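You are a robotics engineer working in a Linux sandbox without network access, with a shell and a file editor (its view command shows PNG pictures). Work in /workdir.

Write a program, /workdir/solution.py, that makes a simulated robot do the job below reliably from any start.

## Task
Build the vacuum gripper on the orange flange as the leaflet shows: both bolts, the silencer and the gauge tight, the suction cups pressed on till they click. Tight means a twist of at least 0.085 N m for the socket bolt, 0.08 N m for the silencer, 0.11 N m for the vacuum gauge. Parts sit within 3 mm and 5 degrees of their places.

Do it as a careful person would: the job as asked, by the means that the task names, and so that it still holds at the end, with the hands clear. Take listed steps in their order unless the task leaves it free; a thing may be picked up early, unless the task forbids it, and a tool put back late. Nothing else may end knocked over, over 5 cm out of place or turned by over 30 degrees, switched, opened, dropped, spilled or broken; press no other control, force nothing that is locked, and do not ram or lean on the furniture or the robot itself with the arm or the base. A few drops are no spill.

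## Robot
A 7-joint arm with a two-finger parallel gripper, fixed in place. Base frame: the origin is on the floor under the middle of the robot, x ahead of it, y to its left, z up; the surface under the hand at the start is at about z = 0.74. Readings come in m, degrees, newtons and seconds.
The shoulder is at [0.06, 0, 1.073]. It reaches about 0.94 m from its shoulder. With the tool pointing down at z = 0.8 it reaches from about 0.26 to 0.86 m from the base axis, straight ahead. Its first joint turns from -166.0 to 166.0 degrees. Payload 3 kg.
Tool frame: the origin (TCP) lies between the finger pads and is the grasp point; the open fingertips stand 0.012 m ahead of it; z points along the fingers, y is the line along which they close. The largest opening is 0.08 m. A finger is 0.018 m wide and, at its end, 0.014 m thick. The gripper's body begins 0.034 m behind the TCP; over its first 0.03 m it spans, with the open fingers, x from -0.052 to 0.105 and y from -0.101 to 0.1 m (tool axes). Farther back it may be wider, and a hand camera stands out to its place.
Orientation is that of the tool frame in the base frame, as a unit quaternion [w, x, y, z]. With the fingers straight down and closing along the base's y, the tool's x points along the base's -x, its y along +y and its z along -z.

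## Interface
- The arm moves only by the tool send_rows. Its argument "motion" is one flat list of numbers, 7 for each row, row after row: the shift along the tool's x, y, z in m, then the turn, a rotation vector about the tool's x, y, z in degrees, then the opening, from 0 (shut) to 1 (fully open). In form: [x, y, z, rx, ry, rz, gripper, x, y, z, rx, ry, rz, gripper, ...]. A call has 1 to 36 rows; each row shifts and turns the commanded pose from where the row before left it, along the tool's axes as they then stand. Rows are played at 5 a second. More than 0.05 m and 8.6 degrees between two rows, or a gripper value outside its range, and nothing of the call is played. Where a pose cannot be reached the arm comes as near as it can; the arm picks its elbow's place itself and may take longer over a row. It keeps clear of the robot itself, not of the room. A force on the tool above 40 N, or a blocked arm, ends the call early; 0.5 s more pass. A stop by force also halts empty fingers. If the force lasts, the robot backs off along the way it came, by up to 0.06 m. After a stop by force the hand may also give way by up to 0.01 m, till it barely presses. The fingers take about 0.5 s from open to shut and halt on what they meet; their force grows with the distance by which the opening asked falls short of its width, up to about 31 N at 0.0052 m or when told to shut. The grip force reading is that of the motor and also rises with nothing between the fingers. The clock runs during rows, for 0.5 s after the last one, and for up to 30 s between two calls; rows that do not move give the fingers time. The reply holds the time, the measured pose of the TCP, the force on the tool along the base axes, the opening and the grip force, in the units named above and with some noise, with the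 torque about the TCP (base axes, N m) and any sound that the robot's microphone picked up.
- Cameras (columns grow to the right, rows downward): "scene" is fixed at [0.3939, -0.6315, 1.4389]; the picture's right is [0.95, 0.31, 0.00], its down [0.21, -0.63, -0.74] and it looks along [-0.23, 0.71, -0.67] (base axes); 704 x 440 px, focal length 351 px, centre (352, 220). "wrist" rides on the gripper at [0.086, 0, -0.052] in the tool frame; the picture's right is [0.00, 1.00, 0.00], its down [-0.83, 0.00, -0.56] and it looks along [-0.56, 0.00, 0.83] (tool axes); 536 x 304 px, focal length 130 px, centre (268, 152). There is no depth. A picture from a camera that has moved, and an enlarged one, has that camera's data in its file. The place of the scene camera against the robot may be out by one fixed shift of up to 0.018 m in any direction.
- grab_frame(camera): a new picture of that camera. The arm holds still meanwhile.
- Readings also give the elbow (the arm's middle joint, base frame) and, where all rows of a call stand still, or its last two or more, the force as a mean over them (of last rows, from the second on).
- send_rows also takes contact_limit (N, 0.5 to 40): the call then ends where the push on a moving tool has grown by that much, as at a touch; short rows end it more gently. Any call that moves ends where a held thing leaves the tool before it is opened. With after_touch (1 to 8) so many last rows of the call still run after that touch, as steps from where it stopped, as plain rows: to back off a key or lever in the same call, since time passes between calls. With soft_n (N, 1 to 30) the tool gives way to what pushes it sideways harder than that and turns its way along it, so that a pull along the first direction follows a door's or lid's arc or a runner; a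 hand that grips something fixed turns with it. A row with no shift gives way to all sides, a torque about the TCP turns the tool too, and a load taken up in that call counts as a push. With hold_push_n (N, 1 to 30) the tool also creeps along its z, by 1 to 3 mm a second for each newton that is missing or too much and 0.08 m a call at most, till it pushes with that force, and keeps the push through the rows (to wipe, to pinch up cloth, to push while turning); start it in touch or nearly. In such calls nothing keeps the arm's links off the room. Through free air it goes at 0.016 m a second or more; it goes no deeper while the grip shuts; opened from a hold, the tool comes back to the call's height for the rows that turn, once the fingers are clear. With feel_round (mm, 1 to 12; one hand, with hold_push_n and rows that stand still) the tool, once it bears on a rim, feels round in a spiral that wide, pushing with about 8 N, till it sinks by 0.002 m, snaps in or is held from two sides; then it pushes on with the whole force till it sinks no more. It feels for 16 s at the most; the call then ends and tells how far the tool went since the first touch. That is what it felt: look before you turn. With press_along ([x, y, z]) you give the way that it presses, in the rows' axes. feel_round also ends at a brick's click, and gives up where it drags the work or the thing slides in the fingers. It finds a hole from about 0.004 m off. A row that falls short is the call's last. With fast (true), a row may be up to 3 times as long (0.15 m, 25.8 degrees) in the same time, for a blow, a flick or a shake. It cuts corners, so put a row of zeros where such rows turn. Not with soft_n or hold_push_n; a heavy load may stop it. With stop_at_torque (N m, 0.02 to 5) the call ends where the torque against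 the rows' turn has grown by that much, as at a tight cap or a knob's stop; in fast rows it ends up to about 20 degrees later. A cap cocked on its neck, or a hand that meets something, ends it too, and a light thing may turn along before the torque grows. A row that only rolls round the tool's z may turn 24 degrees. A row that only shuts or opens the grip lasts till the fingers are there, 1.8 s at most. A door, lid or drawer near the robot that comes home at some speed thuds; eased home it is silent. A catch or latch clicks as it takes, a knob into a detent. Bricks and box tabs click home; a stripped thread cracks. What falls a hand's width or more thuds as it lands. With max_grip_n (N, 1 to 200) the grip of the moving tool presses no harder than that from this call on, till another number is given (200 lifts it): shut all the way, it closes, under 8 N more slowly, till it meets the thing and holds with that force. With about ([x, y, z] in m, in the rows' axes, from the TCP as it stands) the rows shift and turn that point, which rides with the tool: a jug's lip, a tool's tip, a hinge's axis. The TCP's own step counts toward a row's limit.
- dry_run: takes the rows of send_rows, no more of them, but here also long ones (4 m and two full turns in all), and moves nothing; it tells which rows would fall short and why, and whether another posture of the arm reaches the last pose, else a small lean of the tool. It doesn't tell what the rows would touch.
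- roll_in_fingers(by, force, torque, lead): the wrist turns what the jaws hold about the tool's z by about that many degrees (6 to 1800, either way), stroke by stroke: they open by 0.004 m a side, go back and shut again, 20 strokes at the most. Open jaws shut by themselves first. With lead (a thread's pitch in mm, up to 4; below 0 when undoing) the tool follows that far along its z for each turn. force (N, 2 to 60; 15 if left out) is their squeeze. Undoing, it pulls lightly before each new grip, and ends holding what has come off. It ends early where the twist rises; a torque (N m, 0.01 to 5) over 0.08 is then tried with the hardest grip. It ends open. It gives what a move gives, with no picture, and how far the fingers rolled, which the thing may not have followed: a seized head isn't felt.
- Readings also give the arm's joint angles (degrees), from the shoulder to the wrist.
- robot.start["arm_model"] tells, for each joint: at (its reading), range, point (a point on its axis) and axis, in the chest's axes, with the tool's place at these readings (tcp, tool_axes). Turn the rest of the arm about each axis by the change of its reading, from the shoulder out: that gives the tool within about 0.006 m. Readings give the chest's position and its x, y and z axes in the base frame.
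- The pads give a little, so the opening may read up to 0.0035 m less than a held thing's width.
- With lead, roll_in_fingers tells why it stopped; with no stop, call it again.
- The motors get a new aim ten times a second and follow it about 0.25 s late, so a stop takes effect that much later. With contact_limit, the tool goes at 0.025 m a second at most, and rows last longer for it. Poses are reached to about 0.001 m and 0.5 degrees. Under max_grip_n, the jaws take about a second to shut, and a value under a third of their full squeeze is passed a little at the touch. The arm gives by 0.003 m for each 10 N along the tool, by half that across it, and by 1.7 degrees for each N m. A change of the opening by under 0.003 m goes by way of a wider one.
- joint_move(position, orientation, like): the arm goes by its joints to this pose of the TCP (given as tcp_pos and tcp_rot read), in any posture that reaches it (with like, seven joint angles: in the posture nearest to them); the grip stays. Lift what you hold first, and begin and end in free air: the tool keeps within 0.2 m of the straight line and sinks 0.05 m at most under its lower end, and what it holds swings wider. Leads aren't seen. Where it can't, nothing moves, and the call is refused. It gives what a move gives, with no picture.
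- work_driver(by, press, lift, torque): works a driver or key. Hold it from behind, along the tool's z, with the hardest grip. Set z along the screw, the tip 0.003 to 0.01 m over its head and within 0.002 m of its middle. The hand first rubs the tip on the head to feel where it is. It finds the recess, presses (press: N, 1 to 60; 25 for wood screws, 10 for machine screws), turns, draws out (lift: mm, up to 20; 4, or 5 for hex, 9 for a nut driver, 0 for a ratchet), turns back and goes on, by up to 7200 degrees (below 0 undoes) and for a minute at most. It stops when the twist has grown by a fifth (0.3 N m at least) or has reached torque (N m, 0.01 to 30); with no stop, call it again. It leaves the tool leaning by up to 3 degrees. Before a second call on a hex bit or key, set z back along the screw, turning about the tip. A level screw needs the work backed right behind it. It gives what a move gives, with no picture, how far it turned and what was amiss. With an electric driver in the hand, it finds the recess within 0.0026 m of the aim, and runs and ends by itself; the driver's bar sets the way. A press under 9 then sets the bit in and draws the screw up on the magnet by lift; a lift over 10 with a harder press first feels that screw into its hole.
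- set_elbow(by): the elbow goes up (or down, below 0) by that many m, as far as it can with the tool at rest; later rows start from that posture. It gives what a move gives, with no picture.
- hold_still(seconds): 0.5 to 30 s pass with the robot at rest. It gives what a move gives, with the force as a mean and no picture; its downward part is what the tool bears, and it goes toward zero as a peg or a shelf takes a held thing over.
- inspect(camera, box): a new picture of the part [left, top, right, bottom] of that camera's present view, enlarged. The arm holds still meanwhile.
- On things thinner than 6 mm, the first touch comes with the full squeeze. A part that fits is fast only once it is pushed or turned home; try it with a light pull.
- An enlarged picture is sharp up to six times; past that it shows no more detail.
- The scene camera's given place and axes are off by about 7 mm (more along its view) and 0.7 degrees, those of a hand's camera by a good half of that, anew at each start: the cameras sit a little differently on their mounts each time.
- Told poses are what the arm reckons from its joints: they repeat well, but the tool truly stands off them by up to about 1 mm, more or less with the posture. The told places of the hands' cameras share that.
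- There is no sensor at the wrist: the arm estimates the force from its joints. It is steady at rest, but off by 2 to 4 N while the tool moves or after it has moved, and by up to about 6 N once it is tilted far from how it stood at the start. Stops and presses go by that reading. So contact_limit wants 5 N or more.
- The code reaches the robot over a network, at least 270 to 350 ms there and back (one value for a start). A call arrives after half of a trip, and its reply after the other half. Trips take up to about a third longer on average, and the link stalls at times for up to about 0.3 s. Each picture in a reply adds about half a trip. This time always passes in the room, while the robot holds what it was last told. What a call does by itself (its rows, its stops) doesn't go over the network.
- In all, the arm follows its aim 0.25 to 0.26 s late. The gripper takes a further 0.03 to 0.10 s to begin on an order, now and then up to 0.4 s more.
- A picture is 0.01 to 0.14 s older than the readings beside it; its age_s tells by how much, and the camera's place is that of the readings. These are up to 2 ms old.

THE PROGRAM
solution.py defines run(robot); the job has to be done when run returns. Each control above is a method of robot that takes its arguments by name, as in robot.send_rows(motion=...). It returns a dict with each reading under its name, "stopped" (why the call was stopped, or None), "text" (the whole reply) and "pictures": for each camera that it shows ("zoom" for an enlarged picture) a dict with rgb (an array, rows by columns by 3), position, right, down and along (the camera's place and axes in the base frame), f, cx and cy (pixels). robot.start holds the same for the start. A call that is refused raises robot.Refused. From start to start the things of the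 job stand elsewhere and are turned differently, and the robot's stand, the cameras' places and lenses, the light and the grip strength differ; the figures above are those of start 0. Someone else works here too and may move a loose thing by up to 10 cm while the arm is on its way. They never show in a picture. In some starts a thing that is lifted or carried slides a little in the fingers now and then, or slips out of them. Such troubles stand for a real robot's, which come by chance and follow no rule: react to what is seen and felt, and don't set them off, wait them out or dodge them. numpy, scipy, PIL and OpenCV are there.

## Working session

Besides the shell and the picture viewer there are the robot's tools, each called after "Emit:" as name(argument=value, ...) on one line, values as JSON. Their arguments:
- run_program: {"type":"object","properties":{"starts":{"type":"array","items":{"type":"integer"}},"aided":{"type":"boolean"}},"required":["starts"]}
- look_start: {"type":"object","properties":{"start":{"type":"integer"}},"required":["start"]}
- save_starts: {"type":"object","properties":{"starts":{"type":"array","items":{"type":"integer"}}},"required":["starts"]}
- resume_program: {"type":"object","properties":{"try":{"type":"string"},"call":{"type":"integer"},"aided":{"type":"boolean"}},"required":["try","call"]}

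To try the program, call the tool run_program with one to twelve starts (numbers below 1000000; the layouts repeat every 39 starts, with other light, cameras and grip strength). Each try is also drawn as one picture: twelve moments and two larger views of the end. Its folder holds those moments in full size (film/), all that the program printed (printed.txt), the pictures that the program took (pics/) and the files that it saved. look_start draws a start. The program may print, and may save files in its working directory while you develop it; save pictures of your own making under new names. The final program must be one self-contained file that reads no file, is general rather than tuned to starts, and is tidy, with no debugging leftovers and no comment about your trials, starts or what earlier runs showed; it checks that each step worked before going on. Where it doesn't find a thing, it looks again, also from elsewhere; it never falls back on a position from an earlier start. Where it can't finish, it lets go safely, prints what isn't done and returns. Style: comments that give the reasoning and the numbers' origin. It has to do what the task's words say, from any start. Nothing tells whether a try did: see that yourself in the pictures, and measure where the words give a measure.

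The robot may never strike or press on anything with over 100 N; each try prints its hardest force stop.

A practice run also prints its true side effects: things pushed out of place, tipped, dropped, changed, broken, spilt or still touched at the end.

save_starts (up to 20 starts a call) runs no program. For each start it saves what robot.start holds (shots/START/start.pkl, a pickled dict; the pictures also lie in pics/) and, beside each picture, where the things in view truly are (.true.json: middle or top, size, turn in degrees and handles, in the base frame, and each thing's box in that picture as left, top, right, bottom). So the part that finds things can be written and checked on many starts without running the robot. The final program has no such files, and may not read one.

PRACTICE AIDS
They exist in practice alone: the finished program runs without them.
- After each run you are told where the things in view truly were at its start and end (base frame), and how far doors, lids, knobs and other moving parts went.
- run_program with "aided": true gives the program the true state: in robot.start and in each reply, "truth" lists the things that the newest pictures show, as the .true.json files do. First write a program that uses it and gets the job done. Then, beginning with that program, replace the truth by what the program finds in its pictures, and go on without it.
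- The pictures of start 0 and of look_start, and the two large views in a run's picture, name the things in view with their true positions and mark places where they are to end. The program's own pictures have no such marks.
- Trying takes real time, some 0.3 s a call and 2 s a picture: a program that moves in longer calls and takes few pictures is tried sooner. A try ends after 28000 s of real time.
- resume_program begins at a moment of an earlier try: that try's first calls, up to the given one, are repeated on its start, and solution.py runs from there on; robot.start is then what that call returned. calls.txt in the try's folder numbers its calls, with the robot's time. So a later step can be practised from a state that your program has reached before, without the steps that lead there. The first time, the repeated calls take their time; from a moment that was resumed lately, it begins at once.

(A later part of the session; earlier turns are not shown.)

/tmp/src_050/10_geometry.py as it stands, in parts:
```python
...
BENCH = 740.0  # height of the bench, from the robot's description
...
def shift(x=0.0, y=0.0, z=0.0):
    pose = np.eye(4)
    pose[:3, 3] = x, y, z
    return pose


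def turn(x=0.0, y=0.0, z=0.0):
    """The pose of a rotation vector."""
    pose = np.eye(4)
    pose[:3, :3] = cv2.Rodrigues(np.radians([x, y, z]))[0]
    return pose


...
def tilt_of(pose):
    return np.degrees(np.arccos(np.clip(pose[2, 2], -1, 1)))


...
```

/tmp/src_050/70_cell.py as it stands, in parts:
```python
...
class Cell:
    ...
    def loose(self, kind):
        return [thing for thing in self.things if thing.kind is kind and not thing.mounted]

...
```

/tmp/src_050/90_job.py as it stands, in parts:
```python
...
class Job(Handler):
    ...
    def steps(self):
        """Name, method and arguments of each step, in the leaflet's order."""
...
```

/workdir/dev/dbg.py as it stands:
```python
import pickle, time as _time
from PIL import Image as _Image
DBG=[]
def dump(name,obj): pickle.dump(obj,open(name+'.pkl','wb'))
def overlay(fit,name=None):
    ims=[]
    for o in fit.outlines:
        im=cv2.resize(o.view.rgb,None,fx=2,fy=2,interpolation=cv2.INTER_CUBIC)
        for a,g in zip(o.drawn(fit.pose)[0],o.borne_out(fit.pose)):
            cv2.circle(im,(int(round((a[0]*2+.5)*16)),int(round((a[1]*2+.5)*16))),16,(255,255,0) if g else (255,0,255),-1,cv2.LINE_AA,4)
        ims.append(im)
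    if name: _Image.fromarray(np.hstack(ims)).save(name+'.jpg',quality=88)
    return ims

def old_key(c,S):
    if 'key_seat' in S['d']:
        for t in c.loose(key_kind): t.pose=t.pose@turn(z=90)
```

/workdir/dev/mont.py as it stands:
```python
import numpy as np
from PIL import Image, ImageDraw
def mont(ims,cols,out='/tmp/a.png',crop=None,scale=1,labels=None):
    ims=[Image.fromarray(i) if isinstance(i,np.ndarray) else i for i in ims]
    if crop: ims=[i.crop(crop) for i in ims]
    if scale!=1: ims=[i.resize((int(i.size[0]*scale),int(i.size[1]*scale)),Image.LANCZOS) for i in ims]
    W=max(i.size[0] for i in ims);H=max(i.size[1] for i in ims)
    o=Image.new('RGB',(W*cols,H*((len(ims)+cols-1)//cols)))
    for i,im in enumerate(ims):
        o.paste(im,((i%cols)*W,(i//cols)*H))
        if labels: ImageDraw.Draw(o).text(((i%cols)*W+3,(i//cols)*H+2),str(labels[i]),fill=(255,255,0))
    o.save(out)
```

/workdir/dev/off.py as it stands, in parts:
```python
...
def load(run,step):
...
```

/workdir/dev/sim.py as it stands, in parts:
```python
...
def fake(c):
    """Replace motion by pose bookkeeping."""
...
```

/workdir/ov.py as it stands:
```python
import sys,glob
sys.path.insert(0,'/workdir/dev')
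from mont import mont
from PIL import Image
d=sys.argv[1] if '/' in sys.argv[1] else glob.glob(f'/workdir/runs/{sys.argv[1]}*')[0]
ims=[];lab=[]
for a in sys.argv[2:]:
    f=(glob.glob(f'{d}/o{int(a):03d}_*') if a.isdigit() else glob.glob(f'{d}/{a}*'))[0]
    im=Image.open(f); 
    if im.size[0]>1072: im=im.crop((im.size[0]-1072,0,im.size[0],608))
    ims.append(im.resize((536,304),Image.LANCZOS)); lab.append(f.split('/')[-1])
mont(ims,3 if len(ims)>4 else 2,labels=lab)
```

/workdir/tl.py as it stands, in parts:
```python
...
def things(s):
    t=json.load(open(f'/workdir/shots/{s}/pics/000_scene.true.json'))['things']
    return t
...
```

Emit:
run_program(starts=[122,1058,1136,134,135,136,137,138,139,140,141,142])

```text
start 122: the program ran to its end; ended at 1318 s after 643 calls; force stops 0; side effects: none; picture: runs/050_start122/film.png
truly, at the start (base frame, m): adapter disc middle [0.001, 0.597, 0.747], turned 80.0 degrees; gripper plate middle [-0.115, 0.601, 0.764], turned 86.0 degrees; ejector cartridge middle [0.223, 0.662, 0.758], turned -48.0 degrees; silencer middle [0.174, 0.566, 0.753], turned -3.0 degrees; vacuum gauge middle [0.032, 0.765, 0.753], turned 114.0 degrees; suction cup middle [0.182, 0.667, 0.761], turned 176.0 degrees; suction cup middle [0.027, 0.654, 0.753], turned -77.0 degrees; suction cup middle [0.088, 0.722, 0.753], turned -155.0 degrees; suction cup middle [0.144, 0.5, 0.753], turned -46.0 degrees
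truly, at the end (base frame, m): gripper plate middle [0.135, 0.635, 0.827], turned 0.0 degrees; silencer middle [0.135, 0.635, 0.837], turned 38.0 degrees; vacuum gauge middle [-0.061, 0.769, 0.753], turned 59.0 degrees; suction cup middle [0.022, 0.503, 0.753], turned -139.0 degrees; suction cup middle [0.088, 0.722, 0.753], turned -155.0 degrees; suction cup middle [0.144, 0.5, 0.753], turned -46.0 degrees; hex key middle [0.372, 0.68, 0.793], turned -34.0 degrees; drilled block middle [0.332, 0.708, 0.751], turned -34.0 degrees; peg board middle [0.335, 0.58, 0.747], turned 0.0 degrees
the vacuum gauge: the vacuum gauge is no longer where it was seen
the vacuum gauge: the hand cannot get at the vacuum gauge
the vacuum gauge: the hand cannot get at the vacuum gauge
the vacuum gauge: the hand cannot get at the vacuum gauge
the vacuum gauge: the hand cannot get at the vacuum gauge
the vacuum gauge: the hand cannot get at the vacuum gauge
Not done: the vacuum gauge, suction cup 1, suction cup 2, suction cup 3, suction cup 4, putting the block back, putting the peg board back

start 1058: the program ran to its end; ended at 1303 s after 590 calls; force stops 0; side effects: none; picture: runs/050_start1058/film.png
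truly, at the start (base frame, m): adapter disc middle [0.001, 0.597, 0.747], turned 80.0 degrees; gripper plate middle [-0.115, 0.601, 0.764], turned 86.0 degrees; ejector cartridge middle [0.223, 0.662, 0.758], turned -48.0 degrees; socket bolt middle [0.292, 0.466, 0.756], turned 136.0 degrees; silencer middle [0.174, 0.566, 0.753], turned -3.0 degrees; vacuum gauge middle [0.032, 0.765, 0.753], turned 114.0 degrees; suction cup middle [0.182, 0.667, 0.761], turned 176.0 degrees; suction cup middle [0.027, 0.654, 0.753], turned -77.0 degrees; suction cup middle [0.088, 0.722, 0.753], turned -155.0 degrees; suction cup middle [0.144, 0.5, 0.753], turned -46.0 degrees
truly, at the end (base frame, m): gripper plate middle [0.135, 0.635, 0.827], turned 0.0 degrees; socket bolt middle [0.116, 0.635, 0.801], turned 11.0 degrees; socket bolt middle [0.154, 0.635, 0.801], turned -104.0 degrees; silencer middle [0.135, 0.635, 0.837], turned 38.0 degrees; vacuum gauge middle [0.18, 0.635, 0.85], turned 112.0 degrees; suction cup middle [0.065, 0.663, 0.857], turned 52.0 degrees; suction cup middle [0.065, 0.607, 0.857], turned -175.0 degrees; suction cup middle [0.205, 0.663, 0.857], turned -174.0 degrees; suction cup middle [0.205, 0.607, 0.857], turned -47.0 degrees; gauge stand middle [0.01, 0.71, 0.745], turned 0.0 degrees; hex key middle [0.373, 0.679, 0.793], turned -34.0 degrees; peg board middle [0.335, 0.58, 0.747], turned 0.0 degrees; leaflet middle [0.091, 0.928, 0.873], turned 4.0 degrees; drilled block middle [0.332, 0.708, 0.751], turned -34.0 degrees
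The gripper is built.

start 1136: the program ran to its end; ended at 1247 s after 569 calls; force stops 0; side effects: none; picture: runs/050_start1136/film.png
truly, at the start (base frame, m): adapter disc middle [0.001, 0.597, 0.747], turned 80.0 degrees; gripper plate middle [-0.115, 0.601, 0.764], turned 86.0 degrees; ejector cartridge middle [0.223, 0.662, 0.758], turned -48.0 degrees; socket bolt middle [0.292, 0.466, 0.756], turned 136.0 degrees; silencer middle [0.174, 0.566, 0.753], turned -3.0 degrees; vacuum gauge middle [0.032, 0.765, 0.753], turned 114.0 degrees; suction cup middle [0.182, 0.667, 0.761], turned 176.0 degrees; suction cup middle [0.027, 0.654, 0.753], turned -77.0 degrees; suction cup middle [0.088, 0.722, 0.753], turned -155.0 degrees; suction cup middle [0.144, 0.5, 0.753], turned -46.0 degrees; gauge stand middle [0.01, 0.71, 0.745], turned 0.0 degrees
truly, at the end (base frame, m): gripper plate middle [0.135, 0.635, 0.827], turned 0.0 degrees; socket bolt middle [0.116, 0.635, 0.801], turned 8.0 degrees; socket bolt middle [0.154, 0.635, 0.801], turned -111.0 degrees; silencer middle [0.135, 0.635, 0.837], turned 38.0 degrees; vacuum gauge middle [0.18, 0.635, 0.85], turned 147.0 degrees; suction cup middle [0.066, 0.663, 0.857], turned -124.0 degrees; suction cup middle [0.065, 0.607, 0.857], turned 162.0 degrees; suction cup middle [0.206, 0.663, 0.857], turned -174.0 degrees; suction cup middle [0.205, 0.607, 0.857], turned -47.0 degrees; gauge stand middle [0.01, 0.71, 0.745], turned 0.0 degrees; hex key middle [0.373, 0.679, 0.793], turned -35.0 degrees; peg board middle [0.335, 0.58, 0.747], turned 0.0 degrees; drilled block middle [0.332, 0.707, 0.751], turned -35.0 degrees; leaflet middle [0.091, 0.928, 0.873], turned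 4.0 degrees
The gripper is built.

start 134: the program ran to its end; ended at 1207 s after 591 calls; force stops 0; side effects: none; picture: runs/050_start134/film.png
truly, at the start (base frame, m): adapter disc middle [0.285, 0.632, 0.747], turned 131.0 degrees; gripper plate middle [0.241, 0.477, 0.764], turned 98.0 degrees; ejector cartridge middle [0.426, 0.633, 0.758], turned -145.0 degrees; socket bolt middle [0.493, 0.524, 0.756], turned -43.0 degrees; socket bolt middle [0.321, 0.369, 0.756], turned -85.0 degrees; silencer middle [0.511, 0.487, 0.753], turned -75.0 degrees; vacuum gauge middle [0.38, 0.648, 0.753], turned 116.0 degrees; suction cup middle [0.338, 0.332, 0.753], turned 44.0 degrees; suction cup middle [0.409, 0.194, 0.753], turned 179.0 degrees; suction cup middle [0.471, 0.484, 0.753], turned 135.0 degrees; suction cup middle [0.598, 0.435, 0.753], turned 5.0 degrees; hex key middle [0.604, 0.278, 0.793], turned -45.0 degrees; gauge stand middle [0.368, 0.566, 0.745], turned -45.0 degrees; drilled block middle [0.569, 0.313, 0.751], turned -45.0 degrees; peg board middle [0.506, 0.244, 0.747], turned -45.0 degrees; leaflet middle [0.619, 0.66, 0.873], turned -48.0 degrees
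truly, at the end (base frame, m): gripper plate middle [0.403, 0.424, 0.827], turned -45.0 degrees; socket bolt middle [0.39, 0.438, 0.801], turned 159.0 degrees; socket bolt middle [0.416, 0.411, 0.801], turned 134.0 degrees; silencer middle [0.403, 0.424, 0.837], turned 13.0 degrees; vacuum gauge middle [0.435, 0.393, 0.85], turned 132.0 degrees; suction cup middle [0.433, 0.355, 0.857], turned 62.0 degrees; suction cup middle [0.373, 0.494, 0.857], turned -145.0 degrees; suction cup middle [0.333, 0.454, 0.857], turned -3.0 degrees; suction cup middle [0.472, 0.395, 0.857], turned -34.0 degrees; gauge stand middle [0.368, 0.566, 0.745], turned -45.0 degrees; peg board middle [0.506, 0.244, 0.747], turned -45.0 degrees; hex key middle [0.604, 0.278, 0.793], turned -46.0 degrees; drilled block middle [0.569, 0.313, 0.751], turned -45.0 degrees; leaflet middle [0.619, 0.66, 0.873], turned -48.0 degrees
The gripper is built.

start 135: the program ran to its end; ended at 1399 s after 640 calls; force stops 0; side effects: none; picture: runs/050_start135/film.png
truly, at the start (base frame, m): adapter disc middle [0.425, 0.477, 0.747], turned 81.0 degrees; gripper plate middle [0.402, 0.73, 0.764], turned 142.0 degrees; silencer middle [0.8, 0.454, 0.753], turned 84.0 degrees; vacuum gauge middle [0.468, 0.353, 0.753], turned 143.0 degrees; suction cup middle [0.769, 0.151, 0.753], turned -15.0 degrees; suction cup middle [0.522, 0.324, 0.753], turned -99.0 degrees; suction cup middle [0.655, 0.513, 0.753], turned 50.0 degrees; suction cup middle [0.604, 0.239, 0.753], turned 102.0 degrees; peg board middle [0.682, 0.279, 0.747], turned -45.0 degrees; hex key middle [0.771, 0.326, 0.793], turned -53.0 degrees
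truly, at the end (base frame, m): gripper plate middle [0.58, 0.46, 0.827], turned -45.0 degrees; silencer middle [0.58, 0.46, 0.837], turned -93.0 degrees; vacuum gauge middle [0.611, 0.428, 0.85], turned 172.0 degrees; suction cup middle [0.51, 0.49, 0.857], turned 23.0 degrees; suction cup middle [0.649, 0.43, 0.857], turned -138.0 degrees; suction cup middle [0.55, 0.529, 0.857], turned 18.0 degrees; suction cup middle [0.609, 0.391, 0.857], turned 117.0 degrees; hex key middle [0.773, 0.326, 0.793], turned -53.0 degrees; gauge stand middle [0.544, 0.601, 0.745], turned -45.0 degrees; leaflet middle [0.764, 0.725, 0.873], turned -51.0 degrees; drilled block middle [0.744, 0.366, 0.751], turned -51.0 degrees; peg board middle [0.682, 0.279, 0.747], turned -45.0 degrees
The gripper is built.

start 136: the program ran to its end; ended at 1386 s after 564 calls; force stops 0; side effects: none; picture: runs/050_start136/film.png
truly, at the start (base frame, m): adapter disc middle [0.562, 0.228, 0.747], turned 62.0 degrees; gripper plate middle [0.388, 0.564, 0.764], turned 157.0 degrees; ejector cartridge middle [0.496, 0.321, 0.758], turned 14.0 degrees; socket bolt middle [0.506, 0.633, 0.756], turned 88.0 degrees; silencer middle [0.658, 0.128, 0.753], turned -99.0 degrees; vacuum gauge middle [0.761, 0.37, 0.753], turned 148.0 degrees; suction cup middle [0.671, 0.417, 0.753], turned 61.0 degrees; suction cup middle [0.633, 0.477, 0.753], turned -116.0 degrees; suction cup middle [0.692, 0.051, 0.753], turned 44.0 degrees; suction cup middle [0.435, 0.325, 0.753], turned 75.0 degrees; peg board middle [0.682, 0.209, 0.747], turned -45.0 degrees; hex key middle [0.773, 0.256, 0.793], turned -39.0 degrees; drilled block middle [0.734, 0.288, 0.751], turned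 -39.0 degrees
truly, at the end (base frame, m): gripper plate middle [0.58, 0.389, 0.827], turned -45.0 degrees; socket bolt middle [0.566, 0.402, 0.801], turned -92.0 degrees; socket bolt middle [0.593, 0.375, 0.801], turned -64.0 degrees; silencer middle [0.58, 0.389, 0.837], turned -82.0 degrees; vacuum gauge middle [0.611, 0.357, 0.85], turned -160.0 degrees; suction cup middle [0.649, 0.358, 0.857], turned -118.0 degrees; suction cup middle [0.609, 0.319, 0.857], turned 113.0 degrees; suction cup middle [0.511, 0.419, 0.857], turned 89.0 degrees; suction cup middle [0.551, 0.458, 0.857], turned 80.0 degrees; gauge stand middle [0.544, 0.53, 0.745], turned -45.0 degrees; leaflet middle [0.716, 0.647, 0.873], turned -40.0 degrees; drilled block middle [0.733, 0.287, 0.751], turned -40.0 degrees; peg board middle [0.682, 0.209, 0.747], turned -45.0 degrees
The gripper is built.

start 137: the program ran to its end; ended at 1143 s after 523 calls; force stops 0; side effects: none; picture: runs/050_start137/film.png
truly, at the start (base frame, m): adapter disc middle [0.388, 0.414, 0.747], turned 177.0 degrees; gripper plate middle [0.267, 0.703, 0.764], turned 81.0 degrees; ejector cartridge middle [0.341, 0.575, 0.758], turned -138.0 degrees; silencer middle [0.704, 0.43, 0.753], turned 128.0 degrees; vacuum gauge middle [0.492, 0.661, 0.753], turned -154.0 degrees; suction cup middle [0.505, 0.234, 0.753], turned 13.0 degrees; suction cup middle [0.749, 0.313, 0.753], turned 101.0 degrees; suction cup middle [0.461, 0.295, 0.753], turned 78.0 degrees; suction cup middle [0.633, 0.208, 0.753], turned 114.0 degrees; hex key middle [0.624, 0.404, 0.793], turned -44.0 degrees; peg board middle [0.54, 0.327, 0.747], turned -35.0 degrees; drilled block middle [0.588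, 0.439, 0.751], turned -44.0 degrees; gauge stand middle [0.403, 0.672, 0.745], turned -45.0 degrees
truly, at the end (base frame, m): gripper plate middle [0.438, 0.531, 0.827], turned -45.0 degrees; socket bolt middle [0.425, 0.544, 0.801], turned -110.0 degrees; socket bolt middle [0.452, 0.517, 0.801], turned 120.0 degrees; silencer middle [0.438, 0.531, 0.837], turned 175.0 degrees; vacuum gauge middle [0.47, 0.499, 0.85], turned -131.0 degrees; suction cup middle [0.508, 0.501, 0.857], turned -16.0 degrees; suction cup middle [0.409, 0.6, 0.857], turned 141.0 degrees; suction cup middle [0.369, 0.56, 0.857], turned -47.0 degrees; suction cup middle [0.468, 0.461, 0.857], turned 138.0 degrees; gauge stand middle [0.403, 0.672, 0.745], turned -45.0 degrees; hex key middle [0.625, 0.402, 0.793], turned -45.0 degrees; drilled block middle [0.587, 0.439, 0.751], turned -45.0 degrees; leaflet middle [0.686, 0.697, 0.873], turned -38.0 degrees; peg board middle [0.54, 0.327, 0.747], turned -35.0 degrees
The gripper is built.

start 138: the program ran to its end; ended at 1116 s after 506 calls; force stops 0; side effects: none; picture: runs/050_start138/film.png
truly, at the start (base frame, m): adapter disc middle [0.566, 0.121, 0.747], turned -128.0 degrees; gripper plate middle [0.731, 0.291, 0.764], turned -64.0 degrees; ejector cartridge middle [0.849, 0.09, 0.758], turned 29.0 degrees; socket bolt middle [0.773, 0.039, 0.756], turned -175.0 degrees; silencer middle [0.592, -0.007, 0.753], turned 116.0 degrees; vacuum gauge middle [0.551, 0.294, 0.753], turned 113.0 degrees; suction cup middle [0.666, 0.143, 0.753], turned -43.0 degrees; suction cup middle [0.563, -0.175, 0.753], turned -125.0 degrees; suction cup middle [0.514, -0.011, 0.753], turned 94.0 degrees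; suction cup middle [0.557, -0.261, 0.753], turned -6.0 degrees; peg board middle [0.63, -0.185, 0.747], turned -90.0 degrees; hex key middle [0.747, -0.228, 0.793], turned -85.0 degrees
truly, at the end (base frame, m): gripper plate middle [0.685, 0.015, 0.827], turned -90.0 degrees; socket bolt middle [0.685, -0.004, 0.801], turned 43.0 degrees; socket bolt middle [0.685, 0.034, 0.801], turned 153.0 degrees; silencer middle [0.685, 0.015, 0.837], turned 141.0 degrees; vacuum gauge middle [0.685, -0.03, 0.85], turned 87.0 degrees; suction cup middle [0.713, 0.085, 0.857], turned -136.0 degrees; suction cup middle [0.712, -0.055, 0.857], turned -157.0 degrees; suction cup middle [0.656, -0.055, 0.857], turned 95.0 degrees; suction cup middle [0.657, 0.085, 0.857], turned 36.0 degrees; gauge stand middle [0.76, 0.14, 0.745], turned -90.0 degrees; hex key middle [0.747, -0.227, 0.793], turned -86.0 degrees; drilled block middle [0.742, -0.178, 0.751], turned -86.0 degrees; peg board middle [0.63, -0.185, 0.747], turned -90.0 degrees; leaflet middle [0.992, 0.051, 0.873], turned -89.0 degrees
The gripper is built.

start 139: the program ran to its end; ended at 1256 s after 536 calls; force stops 0; side effects: none; picture: runs/050_start139/film.png
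truly, at the start (base frame, m): adapter disc middle [0.37, 0.617, 0.747], turned 41.0 degrees; gripper plate middle [0.327, 0.809, 0.764], turned -6.0 degrees; ejector cartridge middle [0.584, 0.622, 0.758], turned -89.0 degrees; socket bolt middle [0.414, 0.535, 0.756], turned -80.0 degrees; socket bolt middle [0.485, 0.316, 0.756], turned -14.0 degrees; silencer middle [0.364, 0.497, 0.753], turned 119.0 degrees; vacuum gauge middle [0.43, 0.442, 0.753], turned -1.0 degrees; suction cup middle [0.498, 0.588, 0.761], turned 50.0 degrees; suction cup middle [0.622, 0.249, 0.753], turned 162.0 degrees; suction cup middle [0.536, 0.684, 0.753], turned 61.0 degrees; suction cup middle [0.479, 0.413, 0.753], turned 136.0 degrees
truly, at the end (base frame, m): gripper plate middle [0.509, 0.531, 0.827], turned -45.0 degrees; socket bolt middle [0.522, 0.517, 0.801], turned 169.0 degrees; socket bolt middle [0.496, 0.544, 0.801], turned -152.0 degrees; silencer middle [0.509, 0.531, 0.837], turned 136.0 degrees; vacuum gauge middle [0.541, 0.499, 0.85], turned 48.0 degrees; suction cup middle [0.44, 0.561, 0.857], turned 7.0 degrees; suction cup middle [0.539, 0.461, 0.857], turned -171.0 degrees; suction cup middle [0.48, 0.6, 0.857], turned -113.0 degrees; suction cup middle [0.578, 0.501, 0.857], turned 92.0 degrees; gauge stand middle [0.474, 0.672, 0.745], turned -45.0 degrees; hex key middle [0.686, 0.473, 0.793], turned -45.0 degrees; drilled block middle [0.651, 0.509, 0.751], turned -46.0 degrees; peg board middle [0.612, 0.35, 0.747], turned -45.0 degrees; leaflet middle [0.754, 0.685, 0.873], turned -50.0 degrees
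The gripper is built.

start 140: the program ran to its end; ended at 1139 s after 531 calls; force stops 0; side effects: none; picture: runs/050_start140/film.png
truly, at the start (base frame, m): adapter disc middle [0.328, 0.422, 0.747], turned 28.0 degrees; gripper plate middle [0.344, 0.614, 0.764], turned -121.0 degrees; ejector cartridge middle [0.462, 0.551, 0.758], turned -67.0 degrees; silencer middle [0.636, 0.153, 0.753], turned -82.0 degrees; vacuum gauge middle [0.481, 0.307, 0.753], turned -132.0 degrees; suction cup middle [0.824, 0.196, 0.753], turned 18.0 degrees; suction cup middle [0.607, 0.519, 0.753], turned -108.0 degrees; suction cup middle [0.665, 0.456, 0.753], turned -55.0 degrees; suction cup middle [0.528, 0.273, 0.753], turned 79.0 degrees
truly, at the end (base frame, m): gripper plate middle [0.509, 0.46, 0.827], turned -44.0 degrees; socket bolt middle [0.522, 0.446, 0.801], turned -12.0 degrees; socket bolt middle [0.496, 0.473, 0.801], turned 25.0 degrees; silencer middle [0.509, 0.46, 0.837], turned -47.0 degrees; vacuum gauge middle [0.541, 0.428, 0.85], turned -88.0 degrees; suction cup middle [0.439, 0.489, 0.857], turned 58.0 degrees; suction cup middle [0.478, 0.529, 0.857], turned 152.0 degrees; suction cup middle [0.579, 0.431, 0.857], turned -82.0 degrees; suction cup middle [0.54, 0.391, 0.857], turned 83.0 degrees; gauge stand middle [0.474, 0.601, 0.745], turned -45.0 degrees; peg board middle [0.612, 0.279, 0.747], turned -45.0 degrees; drilled block middle [0.672, 0.335, 0.751], turned -63.0 degrees; leaflet middle [0.668, 0.746, 0.873], turned -42.0 degrees
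the gripper plate: the gripper plate is not in the fingers as it should be
The gripper is built.

start 141: the program ran to its end; ended at 1363 s after 619 calls; force stops 0; side effects: none; picture: runs/050_start141/film.png
truly, at the start (base frame, m): adapter disc middle [0.388, 0.314, 0.747], turned -176.0 degrees; gripper plate middle [0.396, 0.477, 0.764], turned -43.0 degrees; ejector cartridge middle [0.653, 0.313, 0.758], turned -173.0 degrees; socket bolt middle [0.415, 0.621, 0.756], turned 88.0 degrees; silencer middle [0.298, 0.423, 0.753], turned -138.0 degrees; vacuum gauge middle [0.57, 0.526, 0.753], turned 130.0 degrees; suction cup middle [0.563, 0.123, 0.753], turned -8.0 degrees; suction cup middle [0.477, 0.251, 0.753], turned -34.0 degrees; suction cup middle [0.498, 0.342, 0.761], turned -50.0 degrees; suction cup middle [0.513, 0.203, 0.753], turned -40.0 degrees; peg board middle [0.612, 0.209, 0.747], turned -45.0 degrees; hex key middle [0.765, 0.282, 0.793], turned -43.0 degrees; drilled block middle [0.728, 0.316, 0.751], turned -43.0 degrees; gauge stand middle [0.474, 0.53, 0.745], turned -45.0 degrees
truly, at the end (base frame, m): gripper plate middle [0.509, 0.389, 0.827], turned -46.0 degrees; socket bolt middle [0.496, 0.402, 0.801], turned -80.0 degrees; socket bolt middle [0.522, 0.376, 0.801], turned 84.0 degrees; silencer middle [0.509, 0.389, 0.837], turned -154.0 degrees; vacuum gauge middle [0.541, 0.357, 0.85], turned 124.0 degrees; suction cup middle [0.44, 0.42, 0.857], turned 34.0 degrees; suction cup middle [0.578, 0.359, 0.857], turned -65.0 degrees; suction cup middle [0.48, 0.459, 0.857], turned -103.0 degrees; suction cup middle [0.538, 0.32, 0.857], turned -24.0 degrees; gauge stand middle [0.474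, 0.53, 0.745], turned -45.0 degrees; leaflet middle [0.69, 0.636, 0.873], turned -38.0 degrees; peg board middle [0.612, 0.209, 0.747], turned -45.0 degrees; hex key middle [0.762, 0.284, 0.793], turned -42.0 degrees; drilled block middle [0.728, 0.315, 0.751], turned -43.0 degrees
the adapter disc: the adapter disc has been moved
The gripper is built.

start 142: the program ran to its end; ended at 1152 s after 499 calls; force stops 0; side effects: none; picture: runs/050_start142/film.png
truly, at the start (base frame, m): adapter disc middle [0.066, 0.626, 0.747], turned -172.0 degrees; gripper plate middle [0.11, 0.469, 0.764], turned 179.0 degrees; silencer middle [0.645, 0.57, 0.753], turned 53.0 degrees; vacuum gauge middle [0.415, 0.645, 0.753], turned 136.0 degrees; suction cup middle [0.311, 0.652, 0.753], turned 125.0 degrees; suction cup middle [0.454, 0.388, 0.753], turned -129.0 degrees; suction cup middle [0.292, 0.381, 0.753], turned 136.0 degrees; suction cup middle [0.71, 0.387, 0.753], turned -108.0 degrees; gauge stand middle [0.21, 0.61, 0.745], turned 0.0 degrees
truly, at the end (base frame, m): gripper plate middle [0.335, 0.535, 0.827], turned 0.0 degrees; socket bolt middle [0.316, 0.535, 0.801], turned 140.0 degrees; socket bolt middle [0.354, 0.535, 0.801], turned -54.0 degrees; silencer middle [0.335, 0.535, 0.837], turned -176.0 degrees; vacuum gauge middle [0.38, 0.536, 0.85], turned 145.0 degrees; suction cup middle [0.405, 0.564, 0.857], turned -30.0 degrees; suction cup middle [0.405, 0.508, 0.857], turned -114.0 degrees; suction cup middle [0.265, 0.563, 0.857], turned 153.0 degrees; suction cup middle [0.265, 0.507, 0.857], turned -74.0 degrees; gauge stand middle [0.21, 0.61, 0.745], turned 0.0 degrees; hex key middle [0.576, 0.558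, 0.793], turned 7.0 degrees; drilled block middle [0.526, 0.553, 0.751], turned 7.0 degrees; leaflet middle [0.279, 0.834, 0.873], turned -5.0 degrees; peg board middle [0.535, 0.48, 0.747], turned 0.0 degrees
The gripper is built.
```

```bash
cd /workdir; awk '/==== 11/,0' runs/050_start122/log.txt | cut -c1-200 | head -40; ls runs/050_start122/*survey*; cat dev/sim.py
```

```text
==== 11 the vacuum gauge t=958 call=400 [ 80.  27.   3. 106.  -2.  47. -25.]
> pick vacuum gauge t=958 call=400 [ 32. 765. 754.] tilt 0 yaw -48 lean 0 depth 7
 o144 fit_resting GAUGE 0.87 [-0.5  0.   1.   0.   0.   0. ]
 o145 fit_resting GAUGE 0.87 [ 0.5 -0.3  1.   0.   0.   0. ]
 o146 fit_resting GAUGE 0.41 [ 0.1 -0.1  0.2  0.   0.   0. ]
!! TROUBLE the vacuum gauge is no longer where it was seen ['fetch', 'pick', 'close_on', 'look_again']
> recover  t=964 call=405
> survey t=970
     drilled block [332. 709. 751.] tilt 0 0.00
     hex key [372. 681. 793.] tilt 2 0.00
     peg board [335. 581. 748.] tilt 0 0.00
     gauge stand [ 10. 710. 745.] tilt 0 0.00
     suction cup [ 88. 723. 753.] tilt 0 0.00
     suction cup [ 22. 504. 753.] tilt 0 0.00
     suction cup [145. 501. 753.] tilt 0 0.00
     suction cup [-261.  507.  753.] tilt 79 0.00
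     vacuum gauge [-61. 769. 754.] tilt 180 0.00
> make_room vacuum gauge t=988 call=429
!! TROUBLE the hand cannot get at the vacuum gauge ['fit_gauge', 'screw_on', 'mount', 'fetch']
> recover  t=988 call=429
> survey t=1008
     drilled block [333. 709. 751.] tilt 0 0.00
     hex key [372. 681. 793.] tilt 2 0.00
     peg board [335. 581. 748.] tilt 0 0.00
     gauge stand [ 10. 711. 745.] tilt 0 0.00
     suction cup [ 22. 504. 753.] tilt 0 0.00
     suction cup [145. 501. 753.] tilt 0 0.00
     suction cup [ 88. 723. 753.] tilt 0 0.00
     suction cup [-261.  506.  753.] tilt 79 0.00
     vacuum gauge [-61. 770. 754.] tilt 180 0.00
> make_room vacuum gauge t=1055 call=482
!! TROUBLE the hand cannot get at the vacuum gauge ['fit_gauge', 'screw_on', 'mount', 'fetch']
> recover  t=1055 call=482
> survey t=1083
     drilled block [332. 709. 751.] tilt 0 0.00
     hex key [371. 681. 793.] tilt 3 0.00
     peg board [335. 581. 748.] tilt 0 0.00
     gauge stand [ 10. 711. 745.] tilt 0 0.00
     suction cup [ 22. 504. 753.] tilt 0 0.00
     suction cup [ 88. 723. 753.] tilt 0 0.00
runs/050_start122/o001_survey.jpg
runs/050_start122/o031_survey.jpg
runs/050_start122/o147_survey.jpg
runs/050_start122/o148_survey.jpg
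runs/050_start122/o149_survey.jpg
runs/050_start122/o150_survey.jpg
runs/050_start122/o151_survey.jpg
exec(open('/workdir/dev/off.py').read())
def fake(c):
    """Replace motion by pose bookkeeping."""
    trail=[]; nm=lambda t:t.kind.name.split()[-1][:4]
    def pick(thing,plan):
        g,yaw,lean=plan; tool=g.tool(thing.pose,yaw,lean); c.arm.opening=c.arm.width=g.opening
        c.route(c.arm.aim,backed(tool,60))
        c.held,c.grip,c.grasp,c.lean=thing,invert(tool)@thing.pose,g,lean; c.first_grip=c.grip
        c.arm.aim=c.arm.pose=raised(tool,35); c.arm.opening=c.arm.width=g.width
        trail.append(f"{nm(thing)}"+(f"^{tilt_of(thing.pose):.0f}" if tilt_of(thing.pose)>5 else '')+(f"/{lean}" if lean else '')+'R'*g.rough)
    def put_down():
        opening=max(c.grasp.opening,GRASPS[c.held.kind].opening); tool=c.plan_parking(opening); c.route(c.arm.aim,raised(tool,35))
        t=c.held; p=tool@c.grip; c.held=None; c.arm.aim=c.arm.pose=raised(tool,50)
        tl=tilt_of(p); rest=min(t.kind.rests,key=lambda r:abs(tilt_of(r)-tl)+(100 if 20<tl<160 and not lies(r) else 0))
        t.pose=shift(*place(p,t.kind.middle)[:2],BENCH)@turn(z=azimuth(p[:,2])-90)@rest
        trail.append(f'>{tl:.0f}')
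    def slide(thing,plan,step):
        for t in [thing]+c.loose(block_kind)*(thing.kind is key_kind): t.pose=shift(*step)@t.pose
        trail.append(f'SLIDE {nm(thing)} {np.linalg.norm(step):.0f}/{plan[2]}')
    def insert(base,seat,entry,yaw,force):
        tool=holding(c.grip,base.pose@seat,yaw); c.route(c.arm.aim,raised(tool,entry+55)); c.arm.aim=c.arm.pose=tool
    def let_go(opening=None):
        t=c.held; t.pose=c.arm.pose@c.grip; c.held=None; return t
    def withdraw(by): c.arm.aim=c.arm.pose=raised(c.arm.aim,by)
    def tighten(x,y):
        c.take_key(); head=shift(x,y,BOLT_RESTING+BOLT.length)
        assert c.plan_placing(c.held,c.grip,raised(c.plate.pose@head,5),ALL_ROUND)
    def screw(kind,x,y,entry,resting,*a,**k): c.mount(kind,c.plate,shift(x,y,resting),entry)
    c.pick,c.put_down,c.slide,c.insert,c.let_go,c.withdraw,c.tighten_bolt,c.screw_on=pick,put_down,slide,insert,let_go,withdraw,tighten,screw
    c.confirm=c.check_grip=lambda *a:None
    return trail
def whole(c,first=2):
    trail=fake(c); t0=time.time()
    for name,step,given in list(c.steps())[first:]:
        try: step(*given)
        except Trouble as e: trail.append(f'FAIL {name}: {e}'); break
    return ' '.join(trail)+f' {time.time()-t0:.0f}s'
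if __name__=='__main__':
    for run in sys.argv[1:]: print(run,whole(load(run,2)),flush=True)
```

View /workdir/runs/050_start122/film.png

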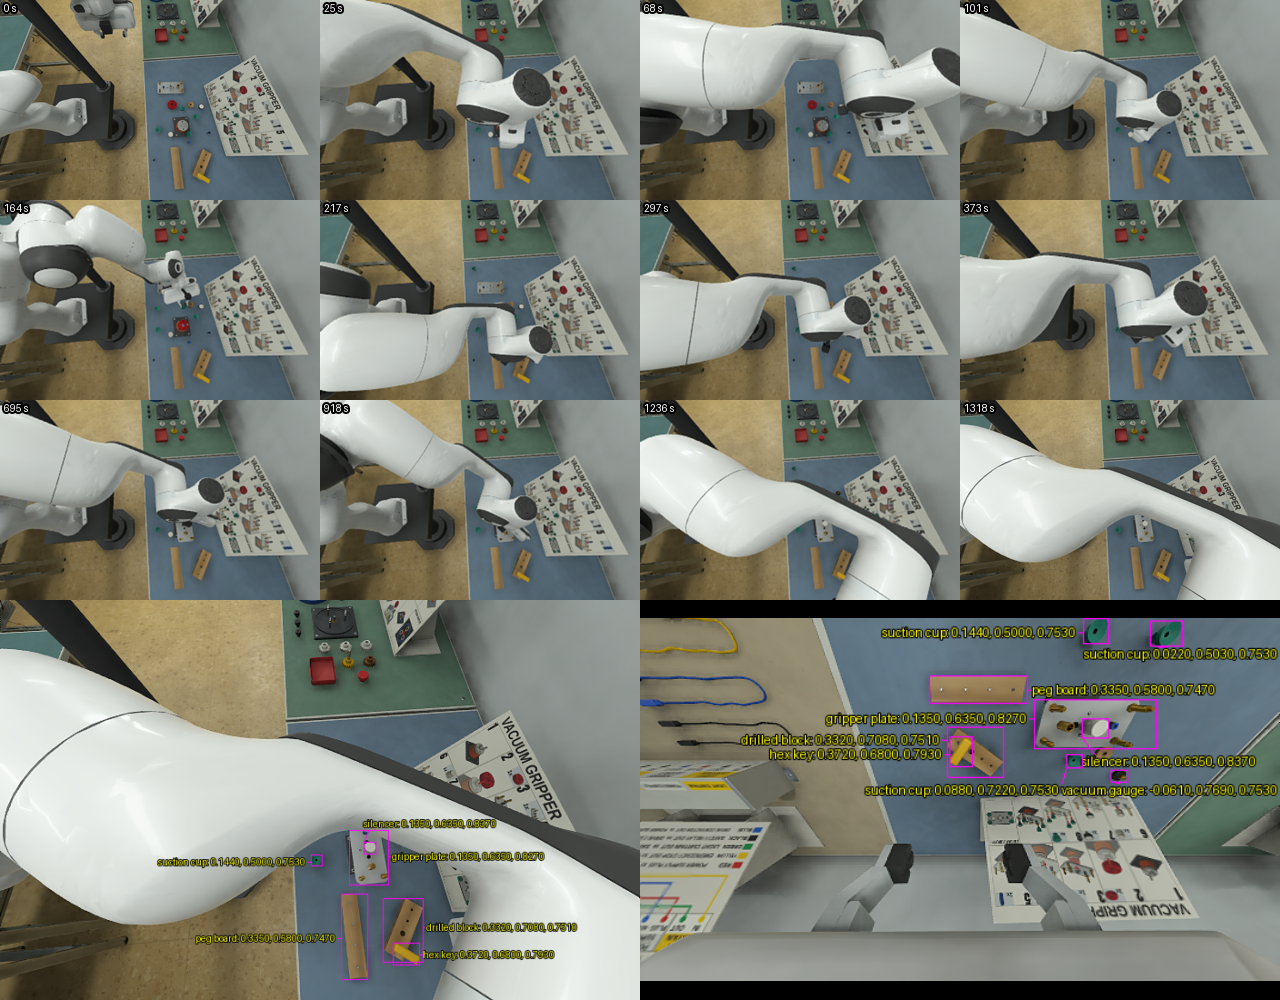

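```bash
cd /workdir && python3 ov.py runs/050_start122 145 146; sed -n 398,408p runs/050_start122/calls.txt; ls runs/050_start122/pics | tail -5; cat dev/off.py | head -40
```

```text
398 957.9 s send_rows
399 958.3 s inspect
400 958.8 s inspect
401 961.8 s send_rows
402 962.1 s grab_frame
403 962.6 s inspect
404 964.3 s send_rows
405 964.6 s inspect
406 966.7 s hold_still
407 968.7 s send_rows
408 970.2 s send_rows
689_zoom.png
690_zoom.json
690_zoom.png
691_zoom.json
691_zoom.png
import pickle,glob,sys,time
sys.path[:0]=['/workdir/dev','/workdir']
from mont import mont
exec(''.join(open(f).read() for f in sorted(glob.glob('/workdir/src/*.py')))+open('/workdir/dev/dbg.py').read())
np.set_printoptions(suppress=True,linewidth=200,precision=2)
def mk(d,corr=None):
    v=View.__new__(View); v.__dict__.update(d); v.smooth=cv2.GaussianBlur(v.rgb.astype(np.float32),(0,0),.7)
    if corr is not None: v.pose=v.told@corr
    return v
KINDS={k.name:k for k in list(globals().values()) if isinstance(k,Kind)}
def load(run,step):
    d=(glob.glob(f'/workdir/runs/{run}')+glob.glob(f'/workdir/runs/{run}*'))[0]; S=pickle.load(open(f'{d}/state{step:02d}.pkl','rb'))
    class R: start={**pickle.load(open('/workdir/shots/0/start.pkl','rb')),**S['model']}
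    c=Job(R); c.camera.mount=S.get('mount',shift(86.4,0,-52)@turn(y=-34.17)@turn(z=90)); c.camera.correction=S['corr']; c.arm.aim=c.arm.pose=S['aim']; c.arm.opening=c.arm.width=S['opening']; c.__dict__.update(S['d'])
    for n,p,m,e in S['things']:
        t=Thing(KINDS[n],p,m); t.__dict__.update(e); c.things.append(t)
    c.flange=c.things[0]
    old_key(c,S)
    for k in('held','plate'): setattr(c,k,None if S[k] is None else c.things[S[k]])
    if S['grasp']: c.grasp=Grasp(0,0,0); c.grasp.__dict__.update(S['grasp'])
    if S['area'] is not None:
        c.search=Search.__new__(Search); c.search.ground=place(c.flange.pose, grid(span(-600, 700, 3.), span(-400, 450, 3.), [-50])[:, :, 0])
        sh=c.search.ground.shape[:2]; c.search.area=np.unpackbits(S['area'])[:sh[0]*sh[1]].reshape(sh)>0
    return c
```

View /tmp/a.png

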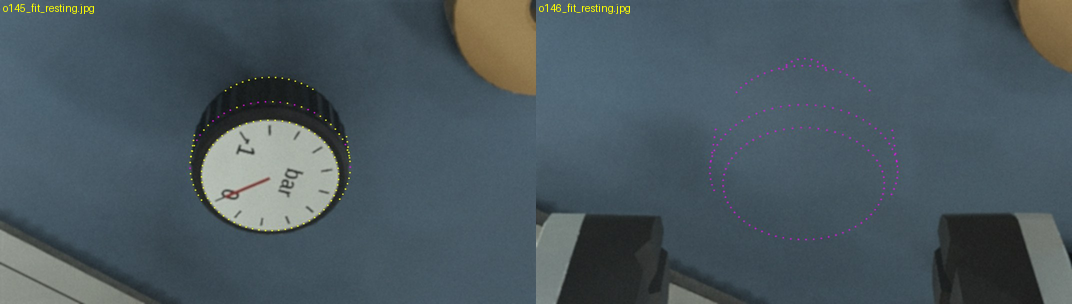

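View /workdir/runs/050_start122/o147_survey.jpg

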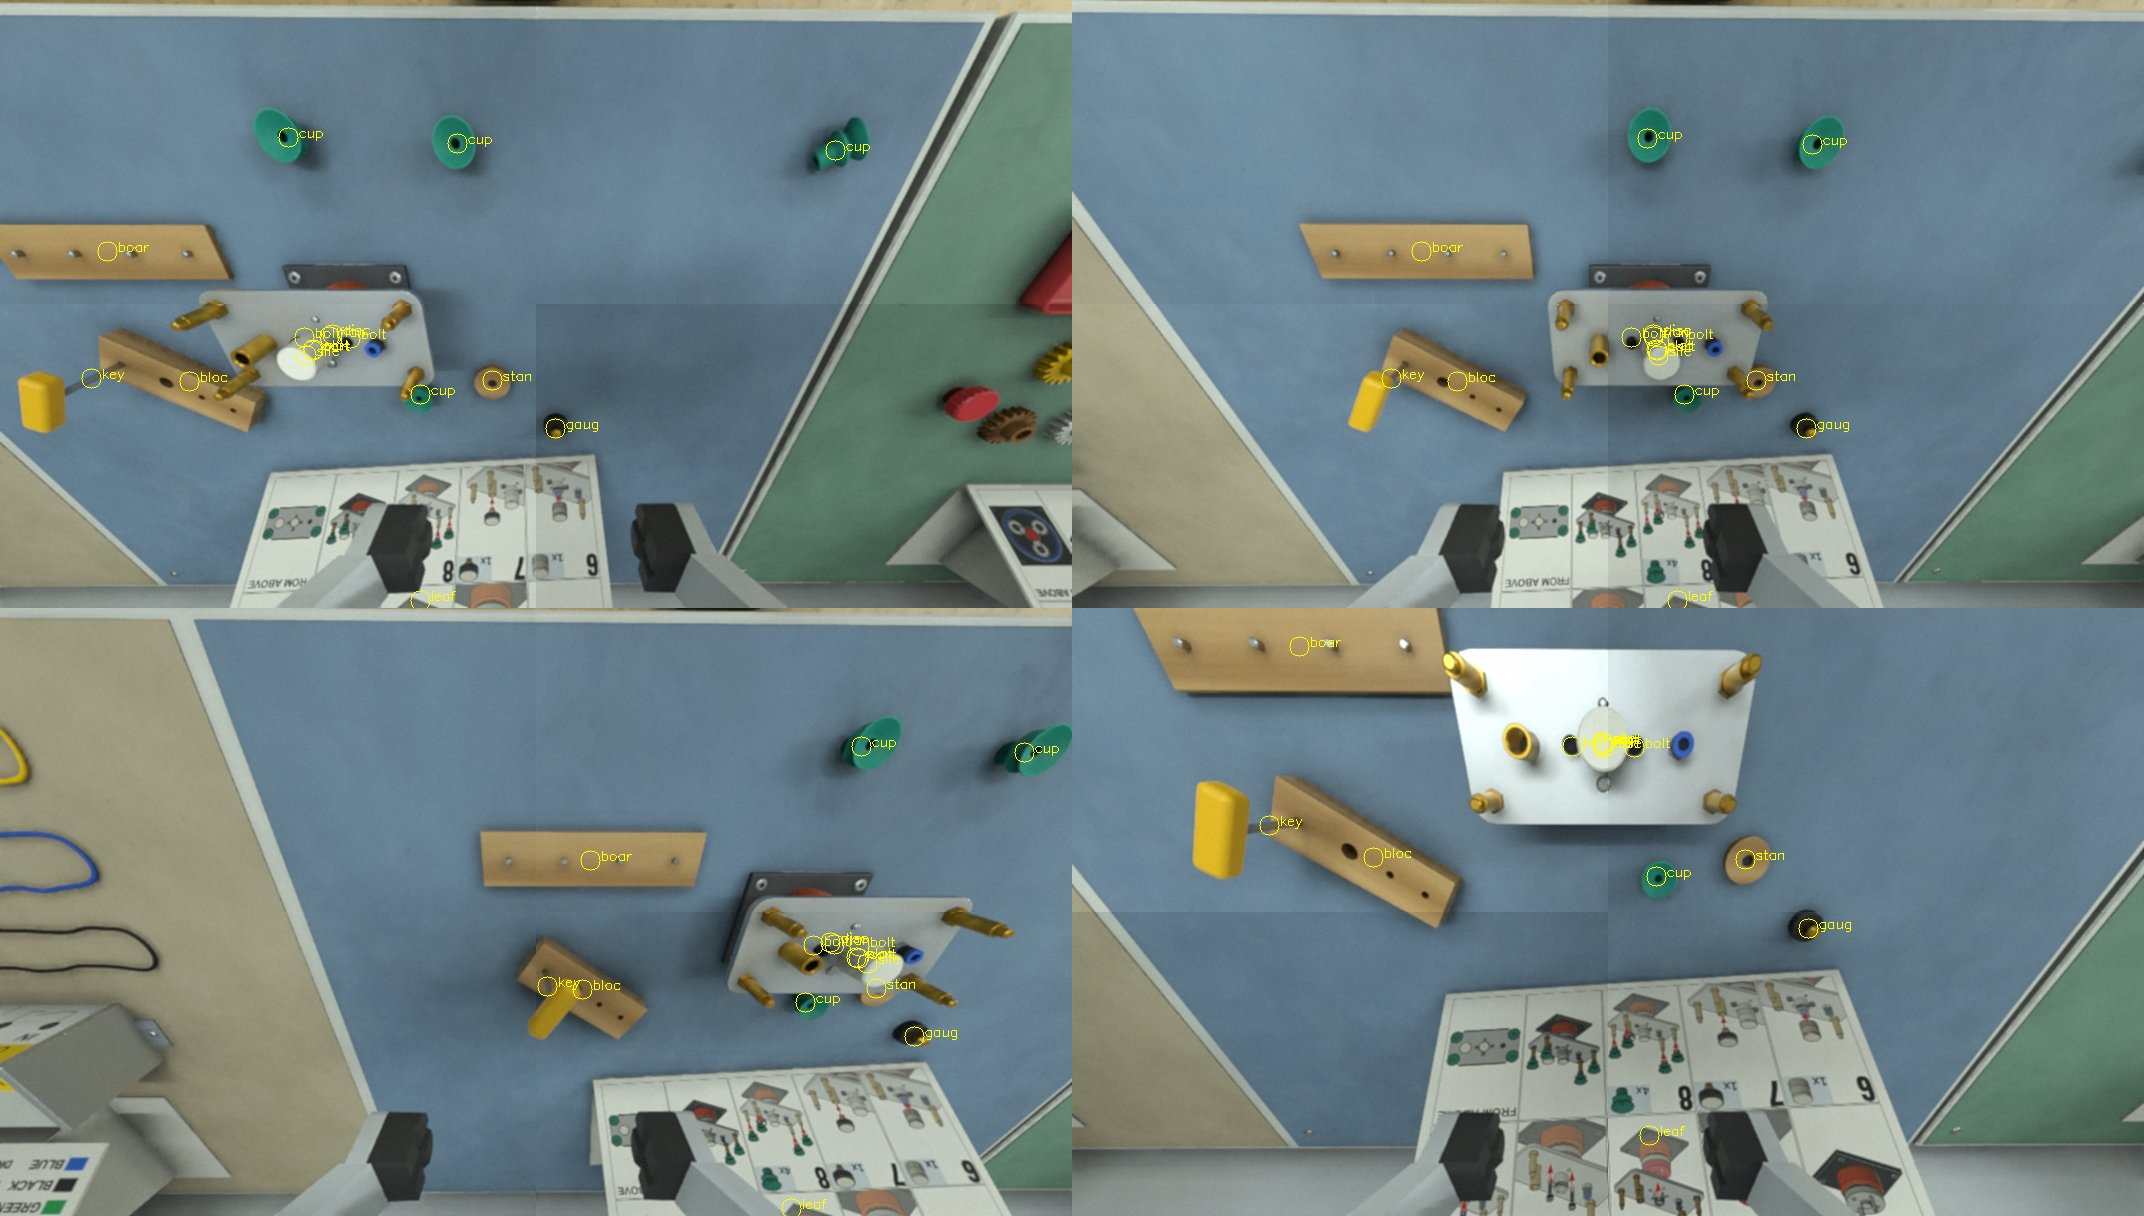

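```bash
cd /workdir && cat > dev/rests.py <<'EOF'
exec(open('/workdir/dev/sim.py').read().split("if __name__")[0])
import random
cases=[(bolt_kind,4),(cartridge_kind,9),(silencer_kind,10),(gauge_kind,11),(cup_kind,15)]
run=sys.argv[1]; names=sys.argv[2].split(',') if len(sys.argv)>2 else None
spots=[eval(s) for s in sys.argv[3:]] or [(-61,769),(-100,560),(0,480)]
for kind,step in cases:
    if names and not any(n in kind.name for n in names): continue
    for rest in kind.rests:
        for xy in spots:
            c=load(run,step if step<15 else 11); 
            if step==15:
                for t in c.loose(cup_kind)[1:]: c.things.remove(t)
            elif kind is bolt_kind: c.things.remove(c.loose(kind)[1])
            t=c.loose(kind)[0]; t.pose=shift(*xy,BENCH)@turn(z=random.uniform(0,360))@rest
            trail=fake(c); t0=time.time(); name,f,given=list(c.steps())[step]
            try: f(*given)
            except Trouble as e: trail.append(f'FAIL {e}')
            print(kind.name,f'{tilt_of(rest):.0f}',xy,' '.join(trail),f'{time.time()-t0:.0f}s',flush=True)
EOF
timeout 500 python3 dev/rests.py 050_start122 gauge,silencer
```

```text
silencer 0 (-61, 769) sile 0s
silencer 0 (-100, 560) sile 0s
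silencer 0 (0, 480) sile 0s
silencer 90 (-61, 769) sile^90 >90 sile^90/56 4s
silencer 90 (-100, 560) sile^90 >90 sile^90/56 4s
silencer 90 (0, 480) sile^90 >90 sile^90/56 4s
vacuum gauge 0 (-61, 769) gaug 0s
vacuum gauge 0 (-100, 560) gaug 0s
vacuum gauge 0 (0, 480) gaug 0s
vacuum gauge 180 (-61, 769) FAIL the hand cannot get at the vacuum gauge 6s
vacuum gauge 180 (-100, 560) FAIL the hand cannot get at the vacuum gauge 4s
vacuum gauge 180 (0, 480) FAIL the hand cannot get at the vacuum gauge 6s
vacuum gauge 90 (-61, 769) gaug^90 >90 gaug^90/56 4s
vacuum gauge 90 (-100, 560) gaug^90 >90 gaug^90/56 4s
vacuum gauge 90 (0, 480) gaug^90R >90 gaug^90/56 4s
vacuum gauge 55 (-61, 769) gaug^55 >90 gaug^90/56 14s
vacuum gauge 55 (-100, 560) gaug^55/56 1s
vacuum gauge 55 (0, 480) gaug^55R >55 gaug^55/56 15s
```

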